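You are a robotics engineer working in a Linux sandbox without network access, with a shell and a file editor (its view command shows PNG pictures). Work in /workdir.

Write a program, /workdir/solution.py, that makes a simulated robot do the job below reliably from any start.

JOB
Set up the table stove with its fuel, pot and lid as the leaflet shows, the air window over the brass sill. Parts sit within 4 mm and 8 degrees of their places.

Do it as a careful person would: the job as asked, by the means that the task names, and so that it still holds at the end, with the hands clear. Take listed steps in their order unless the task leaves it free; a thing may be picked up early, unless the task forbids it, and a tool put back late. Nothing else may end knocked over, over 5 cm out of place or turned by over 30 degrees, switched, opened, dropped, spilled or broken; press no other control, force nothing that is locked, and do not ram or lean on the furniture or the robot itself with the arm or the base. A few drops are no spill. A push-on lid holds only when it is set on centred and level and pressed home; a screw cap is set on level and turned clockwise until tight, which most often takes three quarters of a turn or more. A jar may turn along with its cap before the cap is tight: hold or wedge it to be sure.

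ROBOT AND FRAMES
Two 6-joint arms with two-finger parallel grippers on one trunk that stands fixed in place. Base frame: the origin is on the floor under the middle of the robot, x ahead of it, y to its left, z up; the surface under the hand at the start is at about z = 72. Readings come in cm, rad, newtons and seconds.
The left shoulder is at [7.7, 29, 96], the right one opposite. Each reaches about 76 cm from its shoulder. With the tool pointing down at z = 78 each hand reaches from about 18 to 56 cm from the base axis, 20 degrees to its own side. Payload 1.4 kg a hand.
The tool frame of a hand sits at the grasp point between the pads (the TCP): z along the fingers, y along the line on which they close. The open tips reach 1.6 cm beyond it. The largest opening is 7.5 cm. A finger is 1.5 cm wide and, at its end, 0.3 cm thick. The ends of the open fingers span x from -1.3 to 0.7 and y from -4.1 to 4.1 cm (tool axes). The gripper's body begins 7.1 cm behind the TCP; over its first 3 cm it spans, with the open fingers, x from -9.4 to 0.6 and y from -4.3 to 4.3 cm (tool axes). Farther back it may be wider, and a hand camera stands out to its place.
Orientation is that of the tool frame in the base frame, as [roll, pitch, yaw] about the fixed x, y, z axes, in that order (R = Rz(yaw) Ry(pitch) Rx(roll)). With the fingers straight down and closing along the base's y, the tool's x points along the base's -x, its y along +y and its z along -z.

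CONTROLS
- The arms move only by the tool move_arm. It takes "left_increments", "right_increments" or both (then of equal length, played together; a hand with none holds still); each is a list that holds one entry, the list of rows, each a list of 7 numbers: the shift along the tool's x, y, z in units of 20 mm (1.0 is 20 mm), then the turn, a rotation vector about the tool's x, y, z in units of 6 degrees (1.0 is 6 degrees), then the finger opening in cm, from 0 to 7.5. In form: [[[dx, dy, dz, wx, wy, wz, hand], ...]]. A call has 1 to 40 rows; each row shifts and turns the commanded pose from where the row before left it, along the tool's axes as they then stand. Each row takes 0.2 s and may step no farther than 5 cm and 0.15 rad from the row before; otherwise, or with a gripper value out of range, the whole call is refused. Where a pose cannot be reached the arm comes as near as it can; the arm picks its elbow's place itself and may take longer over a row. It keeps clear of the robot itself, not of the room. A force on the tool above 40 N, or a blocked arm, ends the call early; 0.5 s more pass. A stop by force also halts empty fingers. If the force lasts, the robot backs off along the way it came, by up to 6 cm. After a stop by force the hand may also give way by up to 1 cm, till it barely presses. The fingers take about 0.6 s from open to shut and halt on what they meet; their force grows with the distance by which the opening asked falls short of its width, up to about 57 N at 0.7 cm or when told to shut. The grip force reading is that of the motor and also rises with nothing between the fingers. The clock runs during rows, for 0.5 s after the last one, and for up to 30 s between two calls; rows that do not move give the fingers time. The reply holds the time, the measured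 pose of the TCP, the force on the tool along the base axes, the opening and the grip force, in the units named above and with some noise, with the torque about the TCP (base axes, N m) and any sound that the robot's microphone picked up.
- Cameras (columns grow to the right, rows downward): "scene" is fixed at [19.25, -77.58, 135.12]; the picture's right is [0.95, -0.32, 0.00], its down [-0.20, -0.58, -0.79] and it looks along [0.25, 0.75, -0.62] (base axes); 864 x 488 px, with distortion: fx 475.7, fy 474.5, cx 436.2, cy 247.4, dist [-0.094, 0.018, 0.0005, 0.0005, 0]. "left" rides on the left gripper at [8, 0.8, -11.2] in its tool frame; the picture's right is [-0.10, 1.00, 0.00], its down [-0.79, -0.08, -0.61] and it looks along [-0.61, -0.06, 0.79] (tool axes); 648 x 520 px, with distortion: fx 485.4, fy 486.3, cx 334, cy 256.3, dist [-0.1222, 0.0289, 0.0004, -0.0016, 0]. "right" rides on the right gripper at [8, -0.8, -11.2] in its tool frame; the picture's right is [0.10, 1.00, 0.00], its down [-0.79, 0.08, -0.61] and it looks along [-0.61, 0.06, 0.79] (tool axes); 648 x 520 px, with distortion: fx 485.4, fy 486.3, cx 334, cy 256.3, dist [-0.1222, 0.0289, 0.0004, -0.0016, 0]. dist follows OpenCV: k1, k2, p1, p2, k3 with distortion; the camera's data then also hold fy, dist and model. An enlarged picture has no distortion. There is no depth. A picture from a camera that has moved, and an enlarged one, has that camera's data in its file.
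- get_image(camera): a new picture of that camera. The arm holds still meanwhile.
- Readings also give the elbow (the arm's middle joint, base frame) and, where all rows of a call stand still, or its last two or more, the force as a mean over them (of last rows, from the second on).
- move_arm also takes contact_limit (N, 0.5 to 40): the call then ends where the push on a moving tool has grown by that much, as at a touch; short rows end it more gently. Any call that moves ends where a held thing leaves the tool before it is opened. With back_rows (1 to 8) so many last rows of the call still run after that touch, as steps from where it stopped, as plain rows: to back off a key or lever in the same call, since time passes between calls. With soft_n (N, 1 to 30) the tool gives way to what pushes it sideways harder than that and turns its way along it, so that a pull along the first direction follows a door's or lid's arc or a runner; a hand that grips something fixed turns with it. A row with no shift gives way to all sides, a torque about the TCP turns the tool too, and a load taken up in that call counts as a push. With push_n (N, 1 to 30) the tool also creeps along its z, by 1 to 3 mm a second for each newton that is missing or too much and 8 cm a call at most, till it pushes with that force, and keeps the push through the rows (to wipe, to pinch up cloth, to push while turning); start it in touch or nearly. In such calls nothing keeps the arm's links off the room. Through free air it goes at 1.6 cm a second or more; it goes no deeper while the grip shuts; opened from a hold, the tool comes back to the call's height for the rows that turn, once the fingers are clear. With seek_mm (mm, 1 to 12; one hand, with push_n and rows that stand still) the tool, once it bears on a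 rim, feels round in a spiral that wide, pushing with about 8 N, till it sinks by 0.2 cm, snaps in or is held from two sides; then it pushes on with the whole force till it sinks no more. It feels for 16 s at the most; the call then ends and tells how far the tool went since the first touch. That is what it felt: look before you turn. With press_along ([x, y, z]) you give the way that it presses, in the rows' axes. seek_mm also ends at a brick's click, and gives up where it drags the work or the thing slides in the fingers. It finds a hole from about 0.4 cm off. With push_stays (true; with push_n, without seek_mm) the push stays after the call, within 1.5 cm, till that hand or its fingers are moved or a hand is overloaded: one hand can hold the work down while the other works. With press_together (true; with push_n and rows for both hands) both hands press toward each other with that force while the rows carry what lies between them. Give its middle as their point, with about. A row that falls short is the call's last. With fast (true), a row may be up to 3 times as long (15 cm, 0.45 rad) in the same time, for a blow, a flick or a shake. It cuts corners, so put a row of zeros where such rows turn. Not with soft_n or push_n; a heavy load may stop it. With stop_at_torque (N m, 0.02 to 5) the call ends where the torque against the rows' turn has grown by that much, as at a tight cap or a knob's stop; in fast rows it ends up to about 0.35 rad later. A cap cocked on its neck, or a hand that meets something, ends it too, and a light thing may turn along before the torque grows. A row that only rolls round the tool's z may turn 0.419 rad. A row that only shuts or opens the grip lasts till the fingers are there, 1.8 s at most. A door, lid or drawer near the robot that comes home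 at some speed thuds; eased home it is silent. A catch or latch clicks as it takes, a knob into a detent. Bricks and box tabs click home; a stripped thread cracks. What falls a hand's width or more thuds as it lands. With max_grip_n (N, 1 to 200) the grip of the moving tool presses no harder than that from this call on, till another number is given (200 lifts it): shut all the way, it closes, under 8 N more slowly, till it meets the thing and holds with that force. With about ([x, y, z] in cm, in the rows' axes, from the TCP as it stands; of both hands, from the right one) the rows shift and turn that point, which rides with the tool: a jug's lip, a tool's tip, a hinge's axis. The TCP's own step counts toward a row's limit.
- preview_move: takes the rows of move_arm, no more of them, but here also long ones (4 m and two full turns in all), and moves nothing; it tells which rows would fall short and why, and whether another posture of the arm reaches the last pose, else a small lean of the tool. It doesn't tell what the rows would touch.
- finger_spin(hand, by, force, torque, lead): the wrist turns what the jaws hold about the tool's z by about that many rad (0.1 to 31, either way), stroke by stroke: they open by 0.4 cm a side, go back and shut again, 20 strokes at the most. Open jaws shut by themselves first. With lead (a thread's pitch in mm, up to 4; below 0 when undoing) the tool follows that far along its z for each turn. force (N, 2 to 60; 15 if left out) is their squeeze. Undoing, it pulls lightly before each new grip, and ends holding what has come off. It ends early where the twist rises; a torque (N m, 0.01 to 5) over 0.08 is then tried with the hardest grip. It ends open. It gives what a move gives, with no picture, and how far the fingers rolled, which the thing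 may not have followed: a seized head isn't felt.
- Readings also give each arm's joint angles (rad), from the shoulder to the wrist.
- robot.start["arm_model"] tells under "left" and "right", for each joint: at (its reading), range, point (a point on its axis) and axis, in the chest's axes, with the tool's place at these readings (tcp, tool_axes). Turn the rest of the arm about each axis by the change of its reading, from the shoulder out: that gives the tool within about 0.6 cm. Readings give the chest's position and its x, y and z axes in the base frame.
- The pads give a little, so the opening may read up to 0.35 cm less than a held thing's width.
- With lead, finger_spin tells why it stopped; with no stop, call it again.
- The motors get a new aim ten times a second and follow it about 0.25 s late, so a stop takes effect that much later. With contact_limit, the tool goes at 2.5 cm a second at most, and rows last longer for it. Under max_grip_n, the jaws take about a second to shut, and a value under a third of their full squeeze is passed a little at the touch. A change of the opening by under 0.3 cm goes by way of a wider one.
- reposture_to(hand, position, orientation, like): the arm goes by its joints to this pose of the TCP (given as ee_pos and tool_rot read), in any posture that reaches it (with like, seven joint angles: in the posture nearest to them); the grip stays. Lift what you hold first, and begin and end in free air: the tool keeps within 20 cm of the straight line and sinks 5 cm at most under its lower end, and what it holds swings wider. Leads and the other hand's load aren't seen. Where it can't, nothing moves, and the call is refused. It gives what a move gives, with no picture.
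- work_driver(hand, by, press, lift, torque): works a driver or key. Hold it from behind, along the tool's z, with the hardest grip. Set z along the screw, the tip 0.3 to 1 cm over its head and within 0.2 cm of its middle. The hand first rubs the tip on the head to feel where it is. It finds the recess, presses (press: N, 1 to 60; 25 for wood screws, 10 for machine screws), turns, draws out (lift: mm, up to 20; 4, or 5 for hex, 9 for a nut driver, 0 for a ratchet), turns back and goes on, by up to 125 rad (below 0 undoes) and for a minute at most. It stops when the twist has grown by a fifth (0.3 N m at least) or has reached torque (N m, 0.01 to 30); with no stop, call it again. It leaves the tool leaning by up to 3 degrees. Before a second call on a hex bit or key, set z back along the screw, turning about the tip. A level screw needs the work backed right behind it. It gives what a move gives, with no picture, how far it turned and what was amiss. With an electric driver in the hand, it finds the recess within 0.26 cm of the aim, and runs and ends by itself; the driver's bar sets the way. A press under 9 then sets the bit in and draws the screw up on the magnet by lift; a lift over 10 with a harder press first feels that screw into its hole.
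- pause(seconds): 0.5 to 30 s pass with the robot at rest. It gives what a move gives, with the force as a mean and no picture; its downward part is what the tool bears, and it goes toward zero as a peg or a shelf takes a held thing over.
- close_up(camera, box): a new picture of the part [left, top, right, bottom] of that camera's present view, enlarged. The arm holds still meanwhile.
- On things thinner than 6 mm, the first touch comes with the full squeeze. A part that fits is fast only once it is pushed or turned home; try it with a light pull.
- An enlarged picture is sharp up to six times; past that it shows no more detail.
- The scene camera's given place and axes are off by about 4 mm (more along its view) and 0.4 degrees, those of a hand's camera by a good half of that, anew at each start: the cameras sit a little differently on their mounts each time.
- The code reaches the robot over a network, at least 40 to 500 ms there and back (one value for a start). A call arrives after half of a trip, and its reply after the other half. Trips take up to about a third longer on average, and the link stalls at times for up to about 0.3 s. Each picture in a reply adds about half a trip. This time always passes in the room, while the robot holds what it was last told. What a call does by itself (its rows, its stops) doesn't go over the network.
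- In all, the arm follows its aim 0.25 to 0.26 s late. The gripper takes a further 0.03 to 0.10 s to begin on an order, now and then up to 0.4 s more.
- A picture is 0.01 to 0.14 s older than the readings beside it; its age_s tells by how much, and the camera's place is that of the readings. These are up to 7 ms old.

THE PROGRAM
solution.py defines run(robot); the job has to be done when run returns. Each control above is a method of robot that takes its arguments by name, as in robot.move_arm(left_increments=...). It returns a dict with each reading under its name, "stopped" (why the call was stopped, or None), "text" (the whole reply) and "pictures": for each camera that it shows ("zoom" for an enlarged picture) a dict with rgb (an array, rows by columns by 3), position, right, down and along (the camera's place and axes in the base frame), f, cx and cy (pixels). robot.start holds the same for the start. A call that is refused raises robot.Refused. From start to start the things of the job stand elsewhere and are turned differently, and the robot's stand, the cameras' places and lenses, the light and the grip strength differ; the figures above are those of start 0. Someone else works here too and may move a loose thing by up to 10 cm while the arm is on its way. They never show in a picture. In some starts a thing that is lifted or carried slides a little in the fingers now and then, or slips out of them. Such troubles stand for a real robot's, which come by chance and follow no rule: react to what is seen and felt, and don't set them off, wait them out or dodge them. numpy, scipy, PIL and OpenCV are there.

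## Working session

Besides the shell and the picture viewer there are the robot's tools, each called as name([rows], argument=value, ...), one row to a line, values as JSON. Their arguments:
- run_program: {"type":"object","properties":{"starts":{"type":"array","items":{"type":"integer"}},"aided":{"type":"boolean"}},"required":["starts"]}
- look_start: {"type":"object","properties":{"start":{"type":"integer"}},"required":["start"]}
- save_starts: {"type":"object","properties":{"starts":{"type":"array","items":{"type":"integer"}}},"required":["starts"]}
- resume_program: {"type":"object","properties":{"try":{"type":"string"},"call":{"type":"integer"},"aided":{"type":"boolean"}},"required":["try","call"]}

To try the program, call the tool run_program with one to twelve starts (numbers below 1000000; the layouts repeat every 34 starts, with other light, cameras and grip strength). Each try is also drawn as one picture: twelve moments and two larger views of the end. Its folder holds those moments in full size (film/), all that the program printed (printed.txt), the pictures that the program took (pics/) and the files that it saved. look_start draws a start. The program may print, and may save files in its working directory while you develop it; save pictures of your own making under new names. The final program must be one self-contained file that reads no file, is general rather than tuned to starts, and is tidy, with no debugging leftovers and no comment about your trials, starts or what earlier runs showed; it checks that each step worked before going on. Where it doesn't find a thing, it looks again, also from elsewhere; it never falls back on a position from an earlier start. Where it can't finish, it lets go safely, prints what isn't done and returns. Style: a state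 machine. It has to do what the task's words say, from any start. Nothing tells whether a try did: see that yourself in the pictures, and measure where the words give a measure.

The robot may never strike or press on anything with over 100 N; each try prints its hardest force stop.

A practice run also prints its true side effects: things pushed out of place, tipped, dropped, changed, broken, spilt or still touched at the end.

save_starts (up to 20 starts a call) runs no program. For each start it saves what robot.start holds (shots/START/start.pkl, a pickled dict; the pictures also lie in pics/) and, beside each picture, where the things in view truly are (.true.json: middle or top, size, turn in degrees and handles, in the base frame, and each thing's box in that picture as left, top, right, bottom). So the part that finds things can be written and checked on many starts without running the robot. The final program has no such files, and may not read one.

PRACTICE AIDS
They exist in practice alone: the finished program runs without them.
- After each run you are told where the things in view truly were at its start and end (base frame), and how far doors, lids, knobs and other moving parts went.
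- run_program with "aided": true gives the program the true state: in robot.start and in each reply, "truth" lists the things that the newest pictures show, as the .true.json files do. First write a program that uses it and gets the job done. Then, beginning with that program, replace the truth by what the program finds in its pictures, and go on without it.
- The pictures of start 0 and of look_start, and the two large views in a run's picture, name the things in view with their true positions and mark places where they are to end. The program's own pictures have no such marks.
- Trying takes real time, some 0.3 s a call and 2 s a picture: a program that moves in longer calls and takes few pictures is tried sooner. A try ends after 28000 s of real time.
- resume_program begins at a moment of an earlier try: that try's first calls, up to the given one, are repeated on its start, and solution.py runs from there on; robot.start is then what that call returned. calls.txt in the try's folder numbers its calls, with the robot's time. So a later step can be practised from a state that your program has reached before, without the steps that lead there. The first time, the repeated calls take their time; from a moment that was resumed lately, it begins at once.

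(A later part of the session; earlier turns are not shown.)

```bash
cd /workdir; cat dev/src/g_eyes.py dev/src/i_hands.py
```

```text
# --------------------------------------------------------------------------------------
# Looking: follow the known parts from picture to picture, and find the missing ones
# --------------------------------------------------------------------------------------

FAIR_SCORE, GOOD_SCORE = 0.3, 0.43
COLOUR_AXES = np.array([[1 / 3, 1 / 3, 1 / 3], [-1, 0, 1], [-0.5, 1, -0.5]], np.float32).T
WOOD, WOOD_TOLERANCE = (0, 0.03, -0.01), (0.3, 0.1, 0.035)
TABLE_XS, TABLE_YS = np.arange(12, 78, 0.7), np.arange(-64, 58, 0.7)


def bell(colours, middle, tolerance):
    return np.exp(-0.5 * (((colours - np.float32(middle)) / np.float32(tolerance)) ** 2).sum(-1))


class Blockers:
    """All that may stand between a camera and a part."""

    def __init__(self, belief, camera):
        self.solids = [(name, PARTS[name].shape, frame, 0.15) for name, frame in belief.things().items()]
        self.solids += [(None, shape, frame, 1.5) for shape, frame in TRUNK]
        for side, arm in belief.arms.items():
            grow = 0.15 if side == camera else 0.3
            for shape in (PALM, *finger_solids(arm.width)):
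                self.solids.append((side, shape, belief.pose(side), grow))
        balls = np.vstack([belief.body(side) for side in belief.arms if side != camera])
        self.balls = balls[balls[:, 3] > 1.25]

    def hide(self, eye, points, but=()):
        hidden = passes_through(eye, points, self.balls[:, :3], self.balls[:, 3] + 0.5)
        for name, shape, frame, grow in self.solids:
            if name not in but:
                hidden |= shape.hides(apply(inverse(frame), eye), apply(inverse(frame), points), grow)
        return hidden


class Shot:
    """One picture, with what was believed when it was taken."""

    def __init__(self, belief, camera, picture):
        self.belief, self.camera, self.view = belief, camera, View(picture)

    def frame(self):
        return self.belief.viewpoint(self.camera, self.view).pose

    def seen(self, name):
        return self.belief.seen_from(self.camera, self.view, name)

    def fit(self, name, box=None):
        frame, blockers = self.frame(), Blockers(self.belief, self.camera)
        return EdgeFit(self.view, PARTS[name].shape,
                       lambda spots: blockers.hide(frame[:3, 3], apply(frame, spots), but=[name]), box)

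    def accept(self, name, match):
        self.belief.update(self.camera, self.view, name, match, PARTS[name].shape.extent)

    @cached_property
    def clear(self):
        """Where the robot itself does not cover the table."""
        rows, columns = self.view.valid.shape
        pixels = grid(np.arange(3, columns, 6), np.arange(3, rows, 6), [0])[:, :2]
        frame, rays = self.frame(), np.c_[(pixels - self.view.centre) / self.view.f, np.ones(len(pixels))]
        hidden = Blockers(self.belief, self.camera).hide(frame[:3, 3], apply(frame, 200 * rays), but=PARTS)
        hidden = cv2.dilate(hidden.reshape(-1, len(range(3, rows, 6))).T.astype(np.uint8), np.ones((3, 3)))
        return self.view.valid & (cv2.resize(hidden, (columns, rows), interpolation=cv2.INTER_NEAREST) == 0)

    @cached_property
    def colours(self):
        """The picture's colours against that of the table top."""
        at = self.view.indices(apply(inverse(self.frame()), grid(range(22, 62), range(-40, 34), [TABLE])))
        tones = self.view.tone[at][self.clear[at]]
        tones = tones[(tones[:, 0] > tones[:, 1]) & (tones[:, 0] > tones[:, 2] + 0.25)]
        return (self.view.tone - (np.median(tones, axis=0) if len(tones) > 20 else (5.15, 5.05, 4.7))) @ COLOUR_AXES

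    def likeness(self, looks):
        own = bell(self.colours, looks.colour, looks.tolerance)
        return own / (own + bell(self.colours, WOOD, WOOD_TOLERANCE) + 0.05)

    def vacant(self, name, places, known):
        """Whether the middle of the thing could be at these places, for all that stands around."""
        looks, free = PARTS[name].looks, np.ones(len(places), bool)
        middles, radius = places + looks.patch.mean(axis=0) * [1, 1, 0], length(looks.patch[:, :2]).min()
        for other in known:
            spots = apply(inverse(self.belief.pose(other)), middles + Z)
            free &= PARTS[other].shape.distance(spots) > min(radius, 3.0)
        return free

    def has_colour(self, name, relative):
        looks = PARTS[name].looks
        at = self.view.indices(apply(relative, looks.patch))
        colours = self.colours[at][self.clear[at]]
        return len(colours) > 5 and bell(np.median(colours, axis=0), looks.colour, looks.tolerance) > 0.15

    def candidates(self, name, known):
        """The few places on the table where the colours are most like this thing's."""
        looks, likeness = PARTS[name].looks, self.likeness(PARTS[name].looks)
        places, into_camera = grid(TABLE_XS, TABLE_YS, [TABLE]), inverse(self.frame())
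        means = []
        for points in (looks.patch, looks.surround):
            at = self.view.indices(apply(into_camera, places)[:, None] + points @ into_camera[:3, :3].T)
            count = self.clear[at].sum(1)
            means.append((likeness[at] * self.clear[at]).sum(1) / np.maximum(count, 0.6 * len(points)))
        response = means[0] - 0.7 * means[1]
        response[~self.vacant(name, places, known)] = 0
        table = cv2.GaussianBlur(response.reshape(len(TABLE_XS), -1), (0, 0), 0.8)
        peaks = np.flatnonzero((table >= cv2.dilate(table, np.ones((9, 9)))) & (table > 0.25))
        return places[peaks[np.argsort(-table.ravel()[peaks])[:3]]]

    def discover(self, name, known):
        """The best match for a thing that may stand anywhere on the table, and its pose there."""
        part, fit, best = PARTS[name], self.fit(name), (Match(None), None)
        eye = self.belief.viewpoint(self.camera, self.view)
        for place, yaw in itertools.product(self.candidates(name, known), part.looks.yaws):
            guess = upright(*place, yaw * DEG)
            seen = eye.inverse() @ Estimate(guess, 0 * eye.slope)
            sight = unit(inverse(seen.pose)[:3, 3])
            firmness = np.linalg.inv(self.belief.doubt(seen) + spread(10, 0.05, 0.003, 0.18))
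            firmness[:3, :3] += (np.eye(3) - np.outer(sight, sight)) / (0.4 + 0.07 * part.shape.radius) ** 2
            match = fit.match(seen.pose, np.linalg.inv(firmness))
            if match.share > 0.5 and match.score > best[0].score and self.has_colour(name, match.pose):
                found = eye.pose @ match.pose
                best = match, upright(*found[:2, 3], TABLE, yaw_of(found))
        return best

    def front_votes(self, name):
        """For each of a thing's four sides, whether this picture speaks for (1) or against (-1) its being the front."""
        looks, relative, votes = PARTS[name].looks, self.seen(name).pose, np.zeros(4)
        fit = self.fit(name, looks.mark)
        for quarter in range(4 if self.view.f / length(relative[:3, 3]) > 7 else 0):
            turned = relative @ upright(0, 0, 0, quarter * np.pi / 2)
            if len(fit.visible(turned)[0]) >= looks.mark_points:
                score = fit.refine(turned, turned, np.eye(6) * 1e6, (1.0,)).score
                votes[quarter] = int(score > 0.48) - int(score < 0.36)
        return votes


class Eyes:
    def __init__(self, robot, belief):
        self.robot, self.belief = robot, belief
        self.missing, self.witnesses = set(PARTS), {name: set() for name in PARTS}
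        self.votes = {name: np.zeros(4) for name, part in PARTS.items() if part.looks.mark is not None}

    def knows(self, name, witnesses=1):
        """Whether the thing has been seen where it stands from so many places, and its front if it has one."""
        votes = self.votes.get(name, np.array([1, 0, 0, 0]))
        return (name not in self.missing and len(self.witnesses[name]) >= witnesses
                and votes[0] >= max(0, votes[1:].max() + 1))

    def calibrate(self, side, picture):
        """Learns from the fingers how the hand's camera sits on its mount."""
        shot = Shot(self.belief, side, picture)
        seen, fingers = shot.seen(side), finger_outline(self.belief.arms[side].width)
        fit = EdgeFit(shot.view, fingers, lambda spots: np.zeros(len(spots), bool))
        match = fit.match(seen.pose, self.belief.doubt(seen))
        if match.score > GOOD_SCORE:
            self.belief.update(side, shot.view, side, match, fingers.extent)

    def picture(self, camera, points=None):
        """A new picture, enlarged to these points if they fill little of the view."""
        lens = self.robot.start["pictures"][camera]
        size, middle = np.array(lens["rgb"].shape[1::-1]), np.array([lens["cx"], lens["cy"]])
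        if points is not None:
            spots = apply(inverse(self.belief.pose(camera + " camera")), points)
            pixels = np.clip(spots[:, :2] / np.maximum(spots[:, 2:], 1) * lens["f"] + middle, 0, size)
            half = size * max(1 / 12, ((np.ptp(pixels, axis=0) / 2 + 15) / size).max())
            if half[0] < 0.42 * size[0]:
                centre = np.clip((pixels.min(axis=0) + pixels.max(axis=0)) / 2, half, size - half)
                box = [int(edge) for edge in (*(centre - half), *(centre + half))]
                return self.robot.close_up(camera=camera, box=box)["pictures"]["zoom"]
        return self.robot.get_image(camera=camera)["pictures"][camera]

    def look(self, camera, focus=(), zoom=False):
        """Takes a picture and returns the things recognised in it; those in `focus` may have shifted."""
        things = self.belief.things()
        points = np.vstack([apply(things[name], PARTS[name].shape.points) for name in focus]) if zoom else None
        return self.study(camera, self.picture(camera, points), focus)

    def study(self, camera, picture, focus=()):
        self.belief.catch_up()
        shot = Shot(self.belief, camera, picture)
        names = sorted(self.belief.things(), key=lambda name: (name == "leaflet", -PARTS[name].shape.extent))
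        seen = {name for name in names if self.track(shot, name, name in focus)}
        seen |= self.find_missing(shot)
        for name in seen:
            self.witnesses[name].add(tuple(np.round(shot.view.told[:3, 3] / 15)))
        for name in seen & set(self.votes):
            if self.belief.parents[name] is None and self.votes[name][0] < 3:
                self.votes[name] += shot.front_votes(name)
                quarter = self.votes[name].argmax()
                self.votes[name] = np.roll(self.votes[name], -quarter)
                self.belief.turn_about_z(name, quarter * np.pi / 2)
        return seen

    def track(self, shot, name, restless):
        parent = self.belief.parents[name]
        jolt = PUSHED if parent is None else IN_HAND * 2 if parent in self.belief.arms else SET_DOWN
        seen, fit = shot.seen(name), shot.fit(name)
        doubt = self.belief.doubt(seen) + spread(0.03, 0.03, 0.004, 0.005)
        match = fit.match(seen.pose, doubt)
        if match.share < 0.2:
            return False
        if restless or match.score < GOOD_SCORE:
            wider = fit.match(seen.pose, doubt + jolt)
            miss = difference(seen.pose, wider.pose)
            if wider.score > max(GOOD_SCORE - 0.05, match.score - 0.02) and miss @ np.linalg.solve(doubt, miss) > 25:
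                self.belief.loosen(name, jolt)
                match = wider
        if match.score < (FAIR_SCORE if len(self.witnesses[name]) > 1 else GOOD_SCORE):
            if match.share > 0.6 and parent is None:
                self.missing.add(name)
            return False
        self.belief.loosen(name, jolt / 400)
        shot.accept(name, match)
        self.missing.discard(name)
        return True

    def find_missing(self, shot):
        found = set()
        known = set(self.belief.things()) - self.missing
        finds = {name: shot.discover(name, known) for name in self.missing}
        for name in sorted(finds, key=lambda name: -finds[name][0].score):
            match, place = finds[name]
            if match.score < GOOD_SCORE or not shot.vacant(name, place[None, :3, 3], known | found)[0]:
                continue
            self.belief.attach(name, None, place, ANYWHERE)
            shot.accept(name, match)
            self.missing.discard(name)
            self.witnesses[name].clear()
            found.add(name)
            if name in self.votes:
                self.votes[name][:] = 0
        return found


# --------------------------------------------------------------------------------------
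# Taking the hands to true poses
# --------------------------------------------------------------------------------------

RUN_UP = 1.5
LEAD_IN = np.array([0.009, 0.015, 0.015, 0.015, 0.015, 0.015])
PARKED = {"left": tool_pose((22, 42, 101), -0.35, 0.2), "right": tool_pose((22, -42, 101), 0.35, 0.2)}


class Setback(Exception):
    """A step did not work."""


class Hands:
    def __init__(self, belief, planner):
        self.belief, self.planner, self.arms = belief, planner, belief.arms
        self.trim = {side: np.zeros(6) for side in self.arms}
        self.tries = dict.fromkeys(self.arms, 0)

    def readings(self, side, tool, rises):
        """The joint readings that put the tool so far above this pose."""
        kin = self.arms[side].kin
        path = self.belief.readings(side, kin.solve(np.array([shift(Z * rise) @ tool for rise in rises])))
        if kin.margin(path).min() < 0:
            raise Setback("the pose is out of reach")
        return path

    def go(self, side, goal):
        """Takes an arm and its load to these true joint angles, if there is a clear route."""
        arm, name, start = self.arms[side], self.belief.held_by(side), self.belief.true_angles(side)
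        if arm.kin.margin(self.belief.readings(side, goal)) < 0.02:
            return False
        path = self.planner.route(side, start, goal, arm.width, name, self.belief.links.get(name))
        if path is not None:
            self.trim[side], self.tries[side] = np.zeros(6), 0
            arm.travel(self.belief.readings(side, path), 2.0 if name else 3.5)
        return path is not None

    def go_to(self, side, tools):
        """Goes to the first of these tool poses that it can, with the other arm out of the way if need be."""
        goals = self.arms[side].kin.solve(np.array(tools))
        if not any(self.go(side, goal) for goal in goals):
            self.park(other_side(side))
            if not any(self.go(side, goal) for goal in goals):
                raise Setback("there is no clear route")

    def park(self, side):
        goal = self.arms[side].kin.solve(PARKED[side])
        if np.abs(goal - self.belief.true_angles(side)).max() > 0.15 and not self.belief.held_by(side):
            self.go(side, goal)

    def face(self, side, points, distance, slope, **options):
        """Points a free hand's camera at these points."""
        return any(self.go(side, q) for q in self.planner.viewpoints(side, points, distance, slope, **options)[:5])

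    def rise(self, side, height):
        """Goes straight up, as far as the arm reaches; it gives way only to the trunk."""
        arm, tool, path = self.arms[side], self.belief.pose(side), []
        for rise in np.linspace(0, height, int(height / 0.5) + 2):
            q = arm.kin.solve(shift(Z * rise) @ tool)
            if self.planner.gap_to_trunk(side, q) < TRUNK_ROOM - 0.3:
                tool = shift(0.5 * X) @ tool
            path.append(arm.kin.solve(shift(Z * rise) @ tool))
        path = self.belief.readings(side, np.array(path))
        path = path[np.minimum.accumulate(arm.kin.margin(path)) > 0]
        if len(path):
            arm.travel(path, 1.0)

    def come_down(self, side, tool, run_up=RUN_UP, lead_in=0.0, relax=True):
        """Comes down on a pose from above, each time in the same way, so that its miss can be led ahead."""
        arm, (top, goal) = self.arms[side], self.readings(side, tool, (run_up, 0))
        back = np.where(top - goal < -0.004, -1, 1) * np.maximum(np.abs(top - goal), lead_in)
        aim = goal + self.trim[side]
        up = np.linspace(arm.q, aim + back, int(np.abs(aim + back - arm.q).max() / 0.02) + 3)[1:]
        arm.follow([*up, up[-1], *np.linspace(aim + back, aim, int(run_up / 0.5) + 6)[1:]], relax)
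        self.tries[side] += 1
        self.trim[side] += np.clip((goal - arm.q) * max(0.35, 1.4 / (1 + self.tries[side])), -0.015, 0.015)

    def sink(self, side, tool, start, end, push=0.0):
        """Goes on down, slowly, from one height over this pose to another."""
        rises = np.linspace(start, end, int((start - end) / 0.2) + 3)[1:]
        self.arms[side].follow(self.readings(side, tool, rises) + self.trim[side], relax=False, push=push)
```

```bash
cd /workdir; cat dev/src/h_plan.py; cat dev/tail.py; cat dev/replay.py; cat dev/build.sh
```

```text
# --------------------------------------------------------------------------------------
# Planning: grips, routes and viewpoints, all in true poses and true joint angles
# --------------------------------------------------------------------------------------

FINGER_ROOM = 0.95      # between an open finger and the part
HIGH = 11.0             # an empty hand passes above every loose part
HOVER = 0.55            # a part is lined up this far above its entry
ARMS_APART, TRUNK_ROOM = 5.0, 0.8
CLEAR_SIGHT = 18 * DEG  # from the tool's axis to the middle of what the fingers leave of the camera's view


def grips(part):
    """Tool poses in the part's axes that hold it, and a cost for each."""
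    hold, poses, costs = part.hold, [], []
    pad = np.array([-0.2, 0, 1.6]) - np.array([0.1, 0, 0.5]) * min(2.5, part.shape.height - hold.tip)
    tips = np.array([(x, 0, FINGER[0, 0]) for x in FINGER[0, 1:3]])
    nearest = min(np.hypot(x, y) for x, y, _, _ in hold.spots)
    for (x, y, heading, bank), tilt in itertools.product(hold.spots, np.arange(hold.tilts[0], hold.tilts[1] + 1, 5) * DEG):
        tool = tool_pose((x, y, 0), heading, tilt, bank) @ shift(-pad)
        poses.append(shift(Z * (hold.tip - apply(tool, tips)[:, 2].min())) @ tool)
        costs.append(np.hypot(1, (tilt - 15 * DEG) / (20 * DEG)) - 1 + 0.3 * (np.hypot(x, y) - nearest))
    return np.array(poses), np.array(costs)


def part_balls(part):
    points = part.shape.points
    _, first = np.unique(np.round(points / 1.5), axis=0, return_index=True)
    return np.c_[points[first], np.full(len(first), 0.1)]


@dataclass
class Plan:
    side: str
    grip: np.ndarray    # the tool in the part's axes
    goal: np.ndarray    # the part at the end
    cost: float
    seated: bool = True  # it ends on its support, not on the table
    final: bool = True   # and is turned as it should be


class Planner:
    def __init__(self, belief):
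        self.belief = belief
        self.table = None
        self.grips = {name: grips(PARTS[name]) for name in ORDER}

    def stack(self):
        """The base and what stands on it."""
        return {"base"} | {name for name in ORDER if self.belief.parents.get(name) in PARTS}

    def seats(self, name):
        """The poses at which the part sits right."""
        seat = PARTS[name].seat
        support, base = self.belief.pose(seat.support), self.belief.pose("base")
        middle, yaw = apply(support, Z * seat.rest), yaw_of(support)
        if name == "lid":  # it has room to make up for the play in the parts below
            middle[:2] += np.clip(base[:2, 3] - middle[:2], -0.08, 0.08)
            yaw = yaw_of(base)
        return np.array([upright(*middle, yaw + angle * DEG) for angle in seat.yaws])

    def obstacles(self, but=()):
        return [(PARTS[name].shape, frame) for name, frame in self.belief.things().items()
                if name not in but and self.belief.parents[name] not in self.belief.arms]

    @staticmethod
    def gap(balls, obstacles):
        return min((shape.distance(apply(inverse(frame), balls[:, :3])) - balls[:, 3]).min()
                   for shape, frame in obstacles)

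    def gap_to_trunk(self, side, q):
        """The room left before the robot refuses to come nearer to its own body."""
        kin, q = self.belief.arms[side].kin, self.belief.readings(side, q)
        return self.gap(np.vstack([moved(kin.forward(q), GUARDED), link_balls(kin, q)[4:]]), TRUNK)

    def gap_to_other_arm(self, side, q, hand, other_goal=None):
        """The room left to the other arm, as it stands and as it will at `other_goal`."""
        own = np.vstack([hand, link_balls(self.belief.arms[side].kin, q)[4:]])
        other = self.belief.body(other_side(side))
        if other_goal is not None:
            other = np.vstack([other, self.belief.body(other_side(side), other_goal)])
        return (length(own[:, None, :3] - other[:, :3]) - own[:, 3:] - other[:, 3]).min() - ARMS_APART

    def crowding(self, name, side, tool):
        """A cost for how near the open hand comes to other things on its way down to this pose."""
        tools = np.array([shift(Z * rise) @ tool for rise in (0, 3, 7)])
        hand = hand_balls(min(OPEN, PARTS[name].hold.width + 2 * FINGER_ROOM))
        hand = np.vstack([moved(frame, hand) for frame in tools])
        fingers, bulk = hand[hand[:, 3] < 1.25], hand[hand[:, 3] >= 1.25]
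        on_stack = length(tool[:2, 3] - self.belief.pose("base")[:2, 3]) < 8
        postures = [q for q in self.belief.arms[side].kin.solve(tools) if np.isfinite(q).all()]
        gap = min(self.gap(fingers, TRUNK + self.obstacles({name} | (self.stack() if on_stack else set()))),
                  self.gap(bulk, self.obstacles({name})) - 0.5, (bulk[:, 2] - bulk[:, 3]).min() - TABLE - 0.5,
                  *(self.gap_to_trunk(side, q) - TRUNK_ROOM for q in postures))
        return 6 * np.exp(-gap / 0.6) if gap > 0.25 else np.inf

    def strain(self, side, tools, rises):
        kin = self.belief.arms[side].kin
        return np.max([kin.strain(self.belief.readings(side, kin.solve(shift(Z * rise) @ tools)))
                       for rise in rises], axis=0)

    def options(self, name, side, start, goals):
        """The arm's costs of moving the part to each goal (rows) with each grip (columns)."""
        poses, costs = self.grips[name]
        seat = PARTS[name].seat
        to_clear = seat.entry - seat.rest + 2.5 if name != "stove" else 8.0
        turns = np.abs(wrap(np.array([yaw_of(goal) for goal in goals]) - yaw_of(start)))
        return (costs + self.strain(side, start @ poses, (0, 6)) + 0.15 * turns[:, None]
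                + 1.5 * self.strain(side, goals[:, None] @ poses, (0, to_clear)))

    def transfer(self, name, start, goals, shunned=()):
        """The cheapest way to take the part from `start` to one of the goals in a single grip."""
        poses, sides = self.grips[name][0], list(self.belief.arms)
        costs = np.array([self.options(name, side, start, goals) for side in sides])
        for side, grip in shunned:
            costs[sides.index(side)] += 1.5 * (np.abs(poses - grip).max(axis=(1, 2)) < 0.3)
        best, crowded = None, {}
        for index in np.argsort(costs, axis=None)[:1500]:
            if costs.flat[index] >= (best.cost - 0.1 if best else np.inf):
                break
            arm, goal, grip = np.unravel_index(index, costs.shape)
            plan = Plan(sides[arm], poses[grip], goals[goal], costs.flat[index])
            for tool in (start @ plan.grip, plan.goal @ plan.grip):
                key = arm, np.round(tool, 2).tobytes()
                if key not in crowded:
                    crowded[key] = self.crowding(name, plan.side, tool)
                plan.cost += crowded[key]
            if plan.cost < (best.cost - 0.1 if best else np.inf) and self.can_carry(name, start, plan):
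                best = plan
        return best

    def can_carry(self, name, start, plan):
        ends = self.belief.arms[plan.side].kin.solve(np.array([start, plan.goal]) @ plan.grip)
        return self.route(plan.side, *ends, PARTS[name].hold.width, name, inverse(plan.grip), alone=True) is not None

    def note_table(self):
        """Wherever things stand, and between them, there is table."""
        rims = [apply(frame, PARTS[name].shape.points)[:, :2] for name, frame in self.belief.things().items()]
        self.table = ConvexHull(np.vstack(rims)).equations

    def free_spots(self, name):
        """Places on the table with room for this part, roomiest first, and the room at each."""
        shape = PARTS[name].shape
        spots = grid(np.arange(22, 60, 1.5), np.arange(-45, 45, 1.5), [TABLE])
        spots = spots[(spots[:, :2] @ self.table[:, :2].T + self.table[:, 2]).max(axis=1) < -0.7 * shape.radius]
        rim = rings((shape.radius, 1), (shape.radius / 2, 1), (shape.radius, shape.height), (0, 1))
        rooms = np.min([other.distance(apply(inverse(frame), spots[:, None] + rim)).min(axis=1)
                        for other, frame in self.obstacles({name})], axis=0)
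        chosen = []
        for index in np.argsort(-rooms)[:(rooms > 1.0).sum()]:
            if all(length(spots[index] - spot) > 5 for spot, _ in chosen):
                chosen.append((spots[index], rooms[index]))
        return chosen

    def relay(self, name, start, shunned):
        """A move to a stop from which a second grip takes the part to its seat. The lid can stop on the pot."""
        seats, sides, stops = self.seats(name), list(self.belief.arms), []
        spots = [(seats[0, :3, 3], np.inf)] if name == "lid" else self.free_spots(name)
        for spot, room in spots:
            turned = np.array([upright(*spot, yaw * DEG) for yaw in ANY_YAW])
            for goals in [turned] if PARTS[name].seat.yaws == ANY_YAW else turned[:, None]:
                cost = sum(min(self.options(name, side, *leg).min() for side in sides)
                           for leg in ((start, goals), (goals[0], seats)))
                stops.append((cost + 3 * np.exp(-room / 1.5), goals))
        plans = []
        for cost, goals in sorted(stops, key=lambda stop: stop[0])[:30]:
            plan = np.isfinite(cost) and len(plans) < 4 and self.transfer(name, start, goals, shunned)
            onward = plan and self.transfer(name, plan.goal, seats)
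            if onward:
                plans.append(Plan(plan.side, plan.grip, plan.goal, plan.cost + onward.cost, name == "lid", False))
        return min(plans, key=lambda plan: plan.cost, default=None)

    def plan(self, name, shunned):
        start = self.belief.pose(name)
        direct = self.transfer(name, start, self.seats(name), shunned)
        if direct and (direct.cost < 3 or self.belief.parents[name]):
            return direct
        relay = self.relay(name, start, shunned)
        return relay if not direct or relay and relay.cost + 1 < direct.cost else direct

    def set_aside(self, name, side, choice):
        """A plan that takes a held part to a free spot on the table; each `choice` gives another."""
        grip, start, kin = inverse(self.belief.links[name]), self.belief.pose(name), self.belief.arms[side].kin
        plans = [Plan(side, grip, upright(*spot, yaw_of(start) + yaw * DEG), 3 * np.exp(-room / 1.5), False, False)
                 for spot, room in self.free_spots(name) for yaw in ANY_YAW]
        for plan in plans:
            plan.cost += self.strain(side, plan.goal @ grip, (0, 5))
            plan.cost += self.crowding(name, side, plan.goal @ grip) if plan.cost < 10 else np.inf
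        plans = sorted((plan for plan in plans if plan.cost < np.inf), key=lambda plan: plan.cost)[:20]
        plans = [plan for plan in plans if self.can_carry(name, start, plan)]
        return plans[choice % len(plans)] if plans else None

    def sweep(self, side, start, goal, carried, bow):
        """Tool poses along a line, bent aside by `bow`; a carried part stays level."""
        kin = self.belief.arms[side].kin
        ends = [kin.forward(q) @ (np.eye(4) if carried is None else carried) for q in (start, goal)]
        count = int(max(length(ends[1][:3, 3] - ends[0][:3, 3]) / 1.5, np.abs(goal - start).max() / 0.08)) + 2
        shares = np.linspace(0, 1, count)
        frames = np.array([kin.forward(start + share * (goal - start)) for share in shares])
        if carried is not None:
            leans = [turn_vector(turn(-Z * yaw_of(end)) @ end[:3, :3]) for end in ends]
            frames = np.array([pose(turn(Z * yaw_of(frame @ carried)) @ turn(lean))
                               for frame, lean in zip(frames, np.linspace(*leans, count))])
        frames[:, :3, 3] = np.linspace(ends[0][:3, 3], ends[1][:3, 3], count) + np.outer(np.sin(np.pi * shares), bow)
        return frames if carried is None else frames @ inverse(carried)

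    def lifted(self, tools, balls, obstacles, margin, floor):
        """The same way, raised just over all that stands in it, with upright first and last legs."""
        centres = balls[:, :3] @ tools[:, :3, :3].transpose(0, 2, 1) + tools[:, None, :3, 3]
        needs = [TABLE + floor + balls[:, 3] - centres[..., 2]]
        needs += [shape.roof(apply(inverse(frame), centres), balls[:, 3] + margin) for shape, frame in obstacles]
        heights = tools[:, 2, 3] + np.max(needs, axis=(0, 2)).clip(0)
        steps = np.abs(np.subtract.outer(*[np.arange(len(tools))] * 2))
        rises = (heights - 0.9 * (steps - 1).clip(0)).max(axis=1) - tools[:, 2, 3]
        first, last = (np.linspace(0, rise, int(rise / 1.5) + 2)[:-1] for rise in rises[[0, -1]])
        return np.array([shift(Z * rise) @ tools[0] for rise in first]
                        + [shift(Z * rise) @ tool for rise, tool in zip(rises, tools)]
                        + [shift(Z * rise) @ tools[-1] for rise in last[::-1]])

    def route(self, side, start, goal, width, name=None, carried=None, alone=False):
        """Joint angles from `start` to `goal` for an empty hand, or for one with the named part at `carried`."""
        kin, hand = self.belief.arms[side].kin, hand_balls(width)
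        balls = hand if name is None else np.vstack([hand, moved(carried, part_balls(PARTS[name]))])
        obstacles = self.obstacles({name})
        inward = unit((kin.origin - kin.forward((start + goal) / 2)[:3, 3]) * [1, 1, 0])
        for margin, bow in itertools.product((2.2, 1.4, 0.8), (0 * X, 7 * inward, 7 * X, 15 * inward)):
            tools = self.sweep(side, start, goal, carried, bow)
            tools = self.lifted(tools, balls, obstacles, margin, margin if name else HIGH * margin / 2.2)
            path = kin.solve(tools)
            reached = kin.margin(self.belief.readings(side, path)) > 0.04
            reached[[0, -1]] = True
            if name and not reached.all():
                continue
            for column in path.T:
                column[~reached] = np.interp(np.flatnonzero(~reached), np.flatnonzero(reached), column[reached])
            if np.abs(np.diff(path, axis=0)).max() < 0.5 and self.passable(side, path, reached, balls, alone):
                return path
        return None

    def passable(self, side, path, reached, balls, alone):
        """Checks a path against the robot, and against the things where it had to leave its planned line."""
        kin, gaps = self.belief.arms[side].kin, []
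        for q, as_planned in zip(path, reached):
            hand = moved(kin.forward(q), balls)
            gaps.append(min(self.gap(hand, TRUNK), self.gap_to_trunk(side, q) - TRUNK_ROOM,
                            np.inf if alone else self.gap_to_other_arm(side, q, hand)))
            if not as_planned and min(self.gap(hand, self.obstacles()), (hand[:, 2] - hand[:, 3]).min() - TABLE) < 0.8:
                return False
        return gaps[-1] > 0 and min(gaps) > min(1.0, gaps[0] - 0.3, gaps[-1] - 0.3)

    def viewpoints(self, side, points, distance, slope, bearing=None, other_goal=None):
        """Postures, best first, from which the hand's camera sees these points with little in between."""
        kin, target = self.belief.arms[side].kin, (points.min(axis=0) + points.max(axis=0)) / 2
        outward = np.arctan2(*(target - kin.origin)[1::-1])
        mount = self.belief.links[side + " camera"][:3, 3]
        trials = grid(outward + np.arange(-75, 76, 15) * DEG, slope + np.arange(-10, 41, 10) * DEG,
                      distance + np.array([-4, 0, 5, 10]))
        tools = np.array([tool_pose(target - far * turn(Z * heading) @ turn(Y * dip) @ X, heading,
                                    np.pi / 2 - dip - CLEAR_SIGHT) @ shift(-mount) for heading, dip, far in trials])
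        postures = kin.solve(tools)
        costs = (0.4 * self.strain(side, tools, (0,)) + ((trials[:, 1] - slope) / 0.45) ** 2
                 + ((trials[:, 2] - distance) / 12) ** 2)
        if bearing is not None:
            costs += (wrap(trials[:, 0] - bearing) / 0.8) ** 2
        blockers, obstacles, found = Blockers(self.belief, side), self.obstacles(), []
        for index in np.argsort(costs)[:min(70, np.isfinite(costs).sum())]:
            hand = moved(tools[index], hand_balls(OPEN))
            room = min(self.gap(hand, obstacles), (hand[:, 2] - hand[:, 3]).min() - TABLE - HIGH + 4,
                       self.gap_to_trunk(side, postures[index]),
                       self.gap_to_other_arm(side, postures[index], hand, other_goal))
            if room > 2.5:
                hidden = blockers.hide(apply(tools[index], mount), points, but=[side, *self.stack()])
                found.append((costs[index] + 4 * hidden.mean() + 2 * np.exp(-room / 2), index))
        return [postures[index] for _, index in sorted(found)]


def other_side(side):
    return "left" if side == "right" else "right"


# ---- development recorder ----
import pickle, time, traceback, copy
np.set_printoptions(precision=2, suppress=True, linewidth=200)
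NAMES={'slate stove base':'base','round ash pan':'pan','brass fire cup':'cup','blue fuel tablet':'tablet','clay stove':'stove','iron cross trivet':'trivet','black stew pot':'pot','wooden pot lid':'lid','leaflet':'leaflet'}
def _pack(reply):
    out=dict(reply); out.pop('text',None)
    out['pictures']={k:{**p,'rgb':cv2.imencode('.png',np.ascontiguousarray(p['rgb']))[1]} for k,p in (reply.get('pictures') or {}).items()}
    return out
class Recorder:
    def __init__(s,robot):
        s.robot,s.start,s.Refused=robot,robot.start,robot.Refused; s.log=[('start',{},_pack(robot.start))]; s.last=robot.start; s.truth={}; s.note(robot.start)
    def note(s,r):
        t=r.get('truth') or []
        if isinstance(t,dict): t=t.get('things',[])
        s.fresh={NAMES[x['name']]:x for x in t if x['name'] in NAMES}; s.truth.update(s.fresh)
    def __getattr__(s,name):
        def call(**kw):
            try: r=getattr(s.robot,name)(**kw)
            except s.Refused as e: s.log.append((name,kw,str(e))); raise
            s.log.append((name,kw,_pack(r))); s.last=r if 't' in r else s.last; s.note(r)
            if r.get('stopped'): LOG('   STOP',r['stopped'],r.get('text','')[:200])
            return r
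        return call
LINES=[]
def LOG(*a): LINES.append(' '.join(str(x) for x in a)); ECHO and print(*a,flush=True)
ECHO=False
def _rel(job,rec):
    n=job.todo[0] if job.todo else None; out=''
    if n in job.belief.links and n in rec.truth and 'base' in rec.truth:
        B=job.belief; c=apply(B.pose(n),Z*PARTS[n].shape.height/2); b=apply(B.pose('base'),Z*2.35)
        t,tb=np.array(rec.truth[n]['centre']),np.array(rec.truth['base']['centre'])
        out=' rel %s true %s tilt %.1f/%s'%(c-b,t-tb,lean_of(B.pose(n))/DEG,rec.truth[n]['tilt'])
    return out
def instrument(job,rec):
    t0=time.time()
    for st in State:
        nm='on_'+st.name.lower()
        if hasattr(job,nm):
            def wrap_(f=getattr(job,nm),st=st):
                LOG('%s %s call %d t=%.0f real=%.0f'%(st.name,job.todo[:1],len(rec.log)-1,rec.last['t'],time.time()-t0))
                try: r=f()
                except Exception as e: LOG('  !!',type(e).__name__,e); raise
                if st is State.PLAN: LOG('  plan',job.plan.side,'cost %.2f'%job.plan.cost,'final',job.plan.final,'tilt %.0f'%(180-lean_of(job.plan.grip)/DEG),'goal',job.plan.goal[:3,3])
                if st is State.GRASP: LOG('  width',job.arm.width)
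                if st is State.LIFT: LOG('  grip err',difference(job.plan.grip,inverse(job.belief.links[job.name])))
                if st in(State.SURVEY,): LOG('  '+' '.join('%s %s'%(n,np.r_[T[:2,3],yaw_of(T)/DEG].round(1)) for n,T in job.belief.things().items()),job.eyes.votes)
                return r
            setattr(job,nm,wrap_)
    study,track=job.eyes.study,job.eyes.track; scores=[]
    upd=job.belief.update
    def update(camera,view,name,match,extent): scores.append('%s%.2f/%.1f'%(name[:2],match.score,match.share)); return upd(camera,view,name,match,extent)
    job.belief.update=update
    def study_(camera,picture,focus=()):
        scores.clear(); r=study(camera,picture,focus)
        LOG('   look',len(rec.log)-1,camera,'f%.0f'%picture['f'],' '.join(scores),'missing %s'%sorted(job.eyes.missing) if job.eyes.missing else '',_rel(job,rec) if job.plan and job.belief.parents.get(job.todo[0] if job.todo else None) else '')
        HOOK(job,rec,camera,picture)
        return r
    job.eyes.study=study_
    off=job.offsets
    def offsets(goal):
        o=off(goal); LOG('   offs mean',o.mean(0),'max xy %.2f z %.2f..%.2f'%(length(o[:,:2]).max(),o[:,2].min(),o[:,2].max()),'trim',job.hands.trim[job.side]*1e3,'F',rec.last.get(job.side+'_ft_force')); return o
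    job.offsets=offsets
    cd=job.hands.come_down
    def come_down(side,tool,*a,**k):
        cd(side,tool,*a,**k); LOG('   down miss',job.belief.pose(side)[:3,3]-tool[:3,3])
    job.hands.come_down=come_down
def HOOK(*a): pass
def run(robot):
    rec=Recorder(robot); job=Job(rec); instrument(job,rec)
    try: job.run()
    except Exception: print(traceback.format_exc())
    finally:
        open('log.txt','w').write('\n'.join(LINES)+'\n'); pickle.dump(rec.log,open('record.pkl','wb'))
"""replay.py RUN [calls to draw...]: runs the run's own solution.py on its recorded replies"""
import sys,os,pickle,numpy as np,cv2
def unpack(r):
    if isinstance(r,str): return r
    out=dict(r); out['pictures']={k:{**p,'rgb':cv2.imdecode(p['rgb'],-1)} for k,p in r['pictures'].items()}; return out
class Stop(BaseException): pass
class Replay:
    class Refused(Exception): pass
    def __init__(s,run,last=None): s.log=pickle.load(open(f'/workdir/runs/{run}/record.pkl','rb')); s.start=unpack(s.log[0][2]); s.i=0; s.last_=last
    def __getattr__(s,name):
        def call(**kw):
            s.i+=1
            if s.i>=len(s.log) or s.last_ and s.i>s.last_: raise Stop('end')
            n,k,r=s.log[s.i]
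            if n!=name or k.get('camera')!=kw.get('camera'): raise Stop('diverged at %d: %s vs %s'%(s.i,n,name))
            if isinstance(r,str): raise s.Refused(r)
            return unpack(r)
        return call
def rgb_of(v): return np.clip(np.exp(v.tone)-25,0,255).astype(np.uint8)
def overlay(v,items,scale=1,gamma=.7):
    im=cv2.resize((255*(rgb_of(v)[...,::-1]/255.)**gamma).astype(np.uint8),None,fx=scale,fy=scale,interpolation=cv2.INTER_CUBIC)
    for spots,col in items:
        for u in (v.project(spots)+.5)*scale-.5:
            if abs(u).max()<1e4: cv2.circle(im,(int(u[0]*16),int(u[1]*16)),14,col,-1,cv2.LINE_AA,4)
    return im
def tile(ims,n,path='/workdir/dev/m.png'):
    h=max(i.shape[0] for i in ims); w=max(i.shape[1] for i in ims)
    ims=[np.pad(i,((0,h-i.shape[0]),(0,w-i.shape[1]),(0,0))) for i in ims]
    while len(ims)%n: ims.append(ims[0]*0)
    cv2.imwrite(path,np.vstack([np.hstack(ims[i:i+n]) for i in range(0,len(ims),n)]))
def replay(run,last=None,hook=None,src=None,echo=False):
    G={'__name__':'sol'}; import types; m=types.ModuleType('sol'); sys.modules['sol']=m; G=m.__dict__
    exec(compile(open(src or f'/workdir/runs/{run}/solution.py').read(),'sol','exec'),G)
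    G['ECHO']=echo
    if hook: G['HOOK']=lambda *a: hook(G,*a)
    rec=G['Recorder'](Replay(run,last)); G['_pack']=lambda r:r; job=G['Job'](rec); G['instrument'](job,rec)
    try: job.run()
    except Stop as e: print('stop:',e)
    return G,job,rec
def draw(G,job,camera,picture,scale=1):
    shot=G['Shot'](job.belief,camera,picture); items=[]
    for n in job.belief.things():
        rel=shot.seen(n).pose; pts=shot.fit(n).visible(rel)[0]
        items.append((G['apply'](rel,pts),(0,0,255) if n in job.eyes.missing else (0,255,0) if job.todo and n!=job.todo[0] else (255,0,255)))
    return overlay(shot.view,items,scale)
if __name__=='__main__':
    want=[int(a) for a in sys.argv[2:]]; ims=[]; sc=float(os.environ.get('SCALE',1))
    def hook(G,job,rec,camera,picture):
        if len(rec.log)-1 in want:
            im=draw(G,job,camera,picture,sc); cv2.putText(im,'%d %s'%(len(rec.log)-1,camera),(8,22),0,.7,(255,255,0),2); ims.append(im)
    replay(sys.argv[1],max(want),hook,os.environ.get('SRC'),bool(os.environ.get('ECHO')))
    tile(ims,min(len(ims),int(os.environ.get('COLS',2))))
#!/bin/bash
cd /workdir
cat dev/src/*.py > solution.py
if [ "$1" != "final" ]; then cat dev/tail.py $1 >> solution.py; fi
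python -c "import ast;ast.parse(open('/workdir/solution.py').read())"
```

```bash
cd /workdir; grep -n "^PLAN\|stove" runs/017_start2/log.txt | sed -n 1,5p; awk '/^FIND \[.stove/{f=1} f' runs/017_start2/log.txt | grep -v "down miss\|offs mean" | sed -n 28,90p | cut -c1-230
```

```text
9:  base [ 46.7 -10.3 -93. ] pan [ 28.1 -10.2  -0. ] cup [22.6 15.6  0. ] tablet [34.9 20.7 -0. ] stove [46.6 19.7 93.8] trivet [ 25.4 -25.5   4.8] pot [ 47.6 -37.6   0.3] lid [ 29.8 -42.8  -5.7] leaflet [59.5 -3.8  1.6] {'base': array([ 3., -1., -2., -2.]), 'stove': array([ 0., -1., -1., -1.])}
11:PLAN ['pan'] call 13 t=38 real=64
49:PLAN ['cup'] call 45 t=111 real=204
80:PLAN ['cup'] call 72 t=175 real=318
114:PLAN ['tablet'] call 101 t=243 real=441
  plan right cost 0.49 final True tilt 20 goal [ 46.71 -10.39  73.58]
REACH ['stove'] call 192 t=455 real=836
   look 196 right f485 st0.60/0.7  
GRASP ['stove'] call 196 t=467 real=849
   look 198 right f485 st0.59/0.6  
   look 200 right f485 st0.55/0.5  
  width 1.19
LIFT ['stove'] call 201 t=478 real=863
   STOP stopped in row 8 (right hand): the held thing left the tool; the commanded pose is now the measured one t: 480.3
left_ee_pos: [21.89, 41.5, 100.78]
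left_tool_rot: [-3.107, 0.215, 2.778]
left_ft_force: [0.4, 0.3, 0.4]
left_torque: [0.01, -0.01, -0.01]
left_width: 2.66
left_grasp_force: 0.0
left_joint ang
  !! Interrupted stopped in row 8 (right hand): the held thing left the tool; the commanded pose is now the measured one
RECOVER ['stove'] call 202 t=480 real=867
FIND ['stove'] call 204 t=486 real=872
   look 207 left f485 ba0.61/0.3 st0.64/0.8 li0.48/0.5 tr0.61/1.0 pa0.52/0.3 cu0.57/0.4 ta0.72/0.4  
PLAN ['stove'] call 207 t=498 real=886
  plan right cost 0.49 final True tilt 20 goal [ 46.71 -10.34  73.57]
REACH ['stove'] call 207 t=498 real=886
   look 211 right f485 st0.60/0.7  
GRASP ['stove'] call 211 t=512 real=905
   look 213 right f485 st0.58/0.6  
   look 215 right f485 st0.62/0.5  
  width 1.19
LIFT ['stove'] call 216 t=522 real=918
   look 218 right f485    rel [-19.39  18.51   4.28] true [-19.7  18.1   1.8] tilt 0.9/0
  !! Setback the stove did not come along
RECOVER ['stove'] call 218 t=524 real=926
CARRY ['stove'] call 219 t=528 real=930
   look 222 right f485    rel [-0.21  0.25 11.65] true [-0.5  0.8  9.4] tilt 0.0/1
   look 223 left f626 ba0.45/0.7 st0.70/0.5 po0.64/0.4 pa0.60/0.6   rel [-0.51  0.9   9.37] true [-0.5  0.8  9.4] tilt 1.2/1
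ALIGN ['stove'] call 224 t=544 real=961
   look 226 right f485 st0.54/0.5   rel [0.15 0.3  6.26] true [0.1 0.3 6.3] tilt 0.8/1
   look 227 left f726 ba0.44/0.6 st0.70/0.6 po0.62/0.4   rel [0.18 0.31 6.23] true [0.1 0.3 6.3] tilt 1.0/1
LOWER ['stove'] call 235 t=580 real=1058
   look 237 right f485 st0.55/0.5 ta0.39/0.2   rel [1.29 0.47 6.15] true [1.1 0.5 6.2] tilt 3.2/3
   look 238 left f726 ba0.43/0.6 st0.70/0.6 po0.61/0.5   rel [1.17 0.53 6.14] true [1.1 0.5 6.2] tilt 2.8/3
ALIGN ['stove'] call 239 t=585 real=1073
   look 241 right f485 st0.57/0.5 ta0.32/0.4   rel [0.54 0.77 5.94] true [0.4 0.7 6. ] tilt 3.9/4
   look 242 left f728 ba0.43/0.5 st0.69/0.6 po0.62/0.5   rel [0.47 0.73 5.92] true [0.4 0.7 6. ] tilt 3.7/4
LOWER ['stove'] call 250 t=627 real=1176
   look 253 right f485    rel [1.88 0.88 4.21] true [1.2 1.2 5.2] tilt 4.2/10
   look 254 left f726 ba0.46/0.5 po0.62/0.6   rel [1.87 0.84 4.21] true [1.2 1.2 5.2] tilt 4.2/10
  !! Setback the stove is not seen in the hand
RECOVER ['stove'] call 254 t=632 real=1192
CARRY ['stove'] call 255 t=636 real=1197
   look 259 right f485 st0.48/0.5   rel [-0.59  0.33 12.08] true [-0.6  0.4 12.1] tilt 5.8/7
   look 260 left f568 ba0.49/0.8 st0.80/0.4 po0.65/0.5 li0.55/0.3 pa0.53/0.6 le0.68/0.2   rel [-0.51  0.34 12.08] true [-0.6  0.4 12.1] tilt 6.5/7
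ALIGN ['stove'] call 261 t=654 real=1229
   look 263 right f485 st0.50/0.5 ta0.31/0.3   rel [0.7  0.63 6.52] true [1.  0.3 6.7] tilt 4.5/5
   look 264 left f730 ba0.46/0.6 st0.70/0.6 po0.63/0.5 pa0.58/0.3   rel [1.08 0.26 6.64] true [1.  0.3 6.7] tilt 4.9/5
LOWER ['stove'] call 272 t=692 real=1318
   look 274 right f485    rel [-0.31  0.53  6.2 ] true [1.  0.3 6. ] tilt 1.2/19
   look 275 left f728 ba0.46/0.5 po0.64/0.4   rel [-0.31  0.5   6.2 ] true [1.  0.3 6. ] tilt 1.2/19
  !! Setback the stove is not seen in the hand
RECOVER ['stove'] call 275 t=693 real=1327
CARRY ['stove'] call 276 t=697 real=1336
   look 280 right f485    rel [-19.04  23.5    4.6 ] true [-18.3  24.    4. ] tilt 0.7/18
   look 281 left f730 ba0.45/0.4 li0.49/0.5 pa0.34/0.5 le0.59/0.2   rel [-19.03  23.48   4.6 ] true [-18.3  24.    4. ] tilt 0.7/18
```

```bash
cd /workdir; cat dev/t_calls.py; ls runs/017_start2; cat runs/017_start2/printed.txt | head -40
```

```text
import sys,pickle,numpy as np
np.set_printoptions(precision=3,suppress=True,linewidth=200)
log=pickle.load(open(f'/workdir/runs/{sys.argv[1]}/record.pkl','rb'))
for a in sys.argv[2:]:
    lo,hi=(list(map(int,a.split('-')))*2)[:2]
    for i in range(lo,hi+1):
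        n,k,r=log[i]
        if isinstance(r,str): print(i,n,'REFUSED',r); continue
        if n!='move_arm': print(i,n,k, [(x['name'][:9],x['centre'],x.get('tilt')) for x in (r.get('truth') or []) if len(sys.argv)<4 or True][:9]); continue
        s='left' if 'left_increments' in k else 'right'; rows=np.array(k[s+'_increments'][0])
        print(i,s,len(rows),'rows open',rows[-1,6],{a:b for a,b in k.items() if 'incr' not in a},'t',r['t'],'pos',r[s+'_ee_pos'],'w',r[s+'_width'],'gf',r[s+'_grasp_force'],'F',r[s+'_ft_force'],'q',r[s+'_joint angles'],r['stopped'] or '',[ (kk,r[kk]) for kk in r if kk not in log[0][2] and kk not in('truth',)])
calls.txt
film
film.png
log.txt
pics
printed.txt
record.pkl
solution.py
Trouble in LIFT: stopped in row 8 (right hand): the held thing left the tool; the commanded pose is now the measured one
Trouble in LIFT: the stove did not come along
Trouble in LOWER: the stove is not seen in the hand
Trouble in LOWER: the stove is not seen in the hand
Trouble in CARRY: the stove is not seen in the hand
Trouble in ALIGN: stopped in row 24 (right hand): the force on the tool passed its limit at 40 N (the readings are from after the stop); the commanded pose is now the measured one
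Trouble in CARRY: the stove is not seen in the hand
Trouble in CARRY: the stove is not seen in the hand
Trouble in CARRY: the stove is not seen in the hand
Trouble in CARRY: the stove is not seen in the hand
Trouble in LIFT: stopped in row 8 (right hand): the held thing left the tool; the commanded pose is now the measured one
Trouble in LOWER: stopped in row 13 (right hand): the arm was blocked; the commanded pose is now the measured one
Not done: stove, trivet, pot, lid
```

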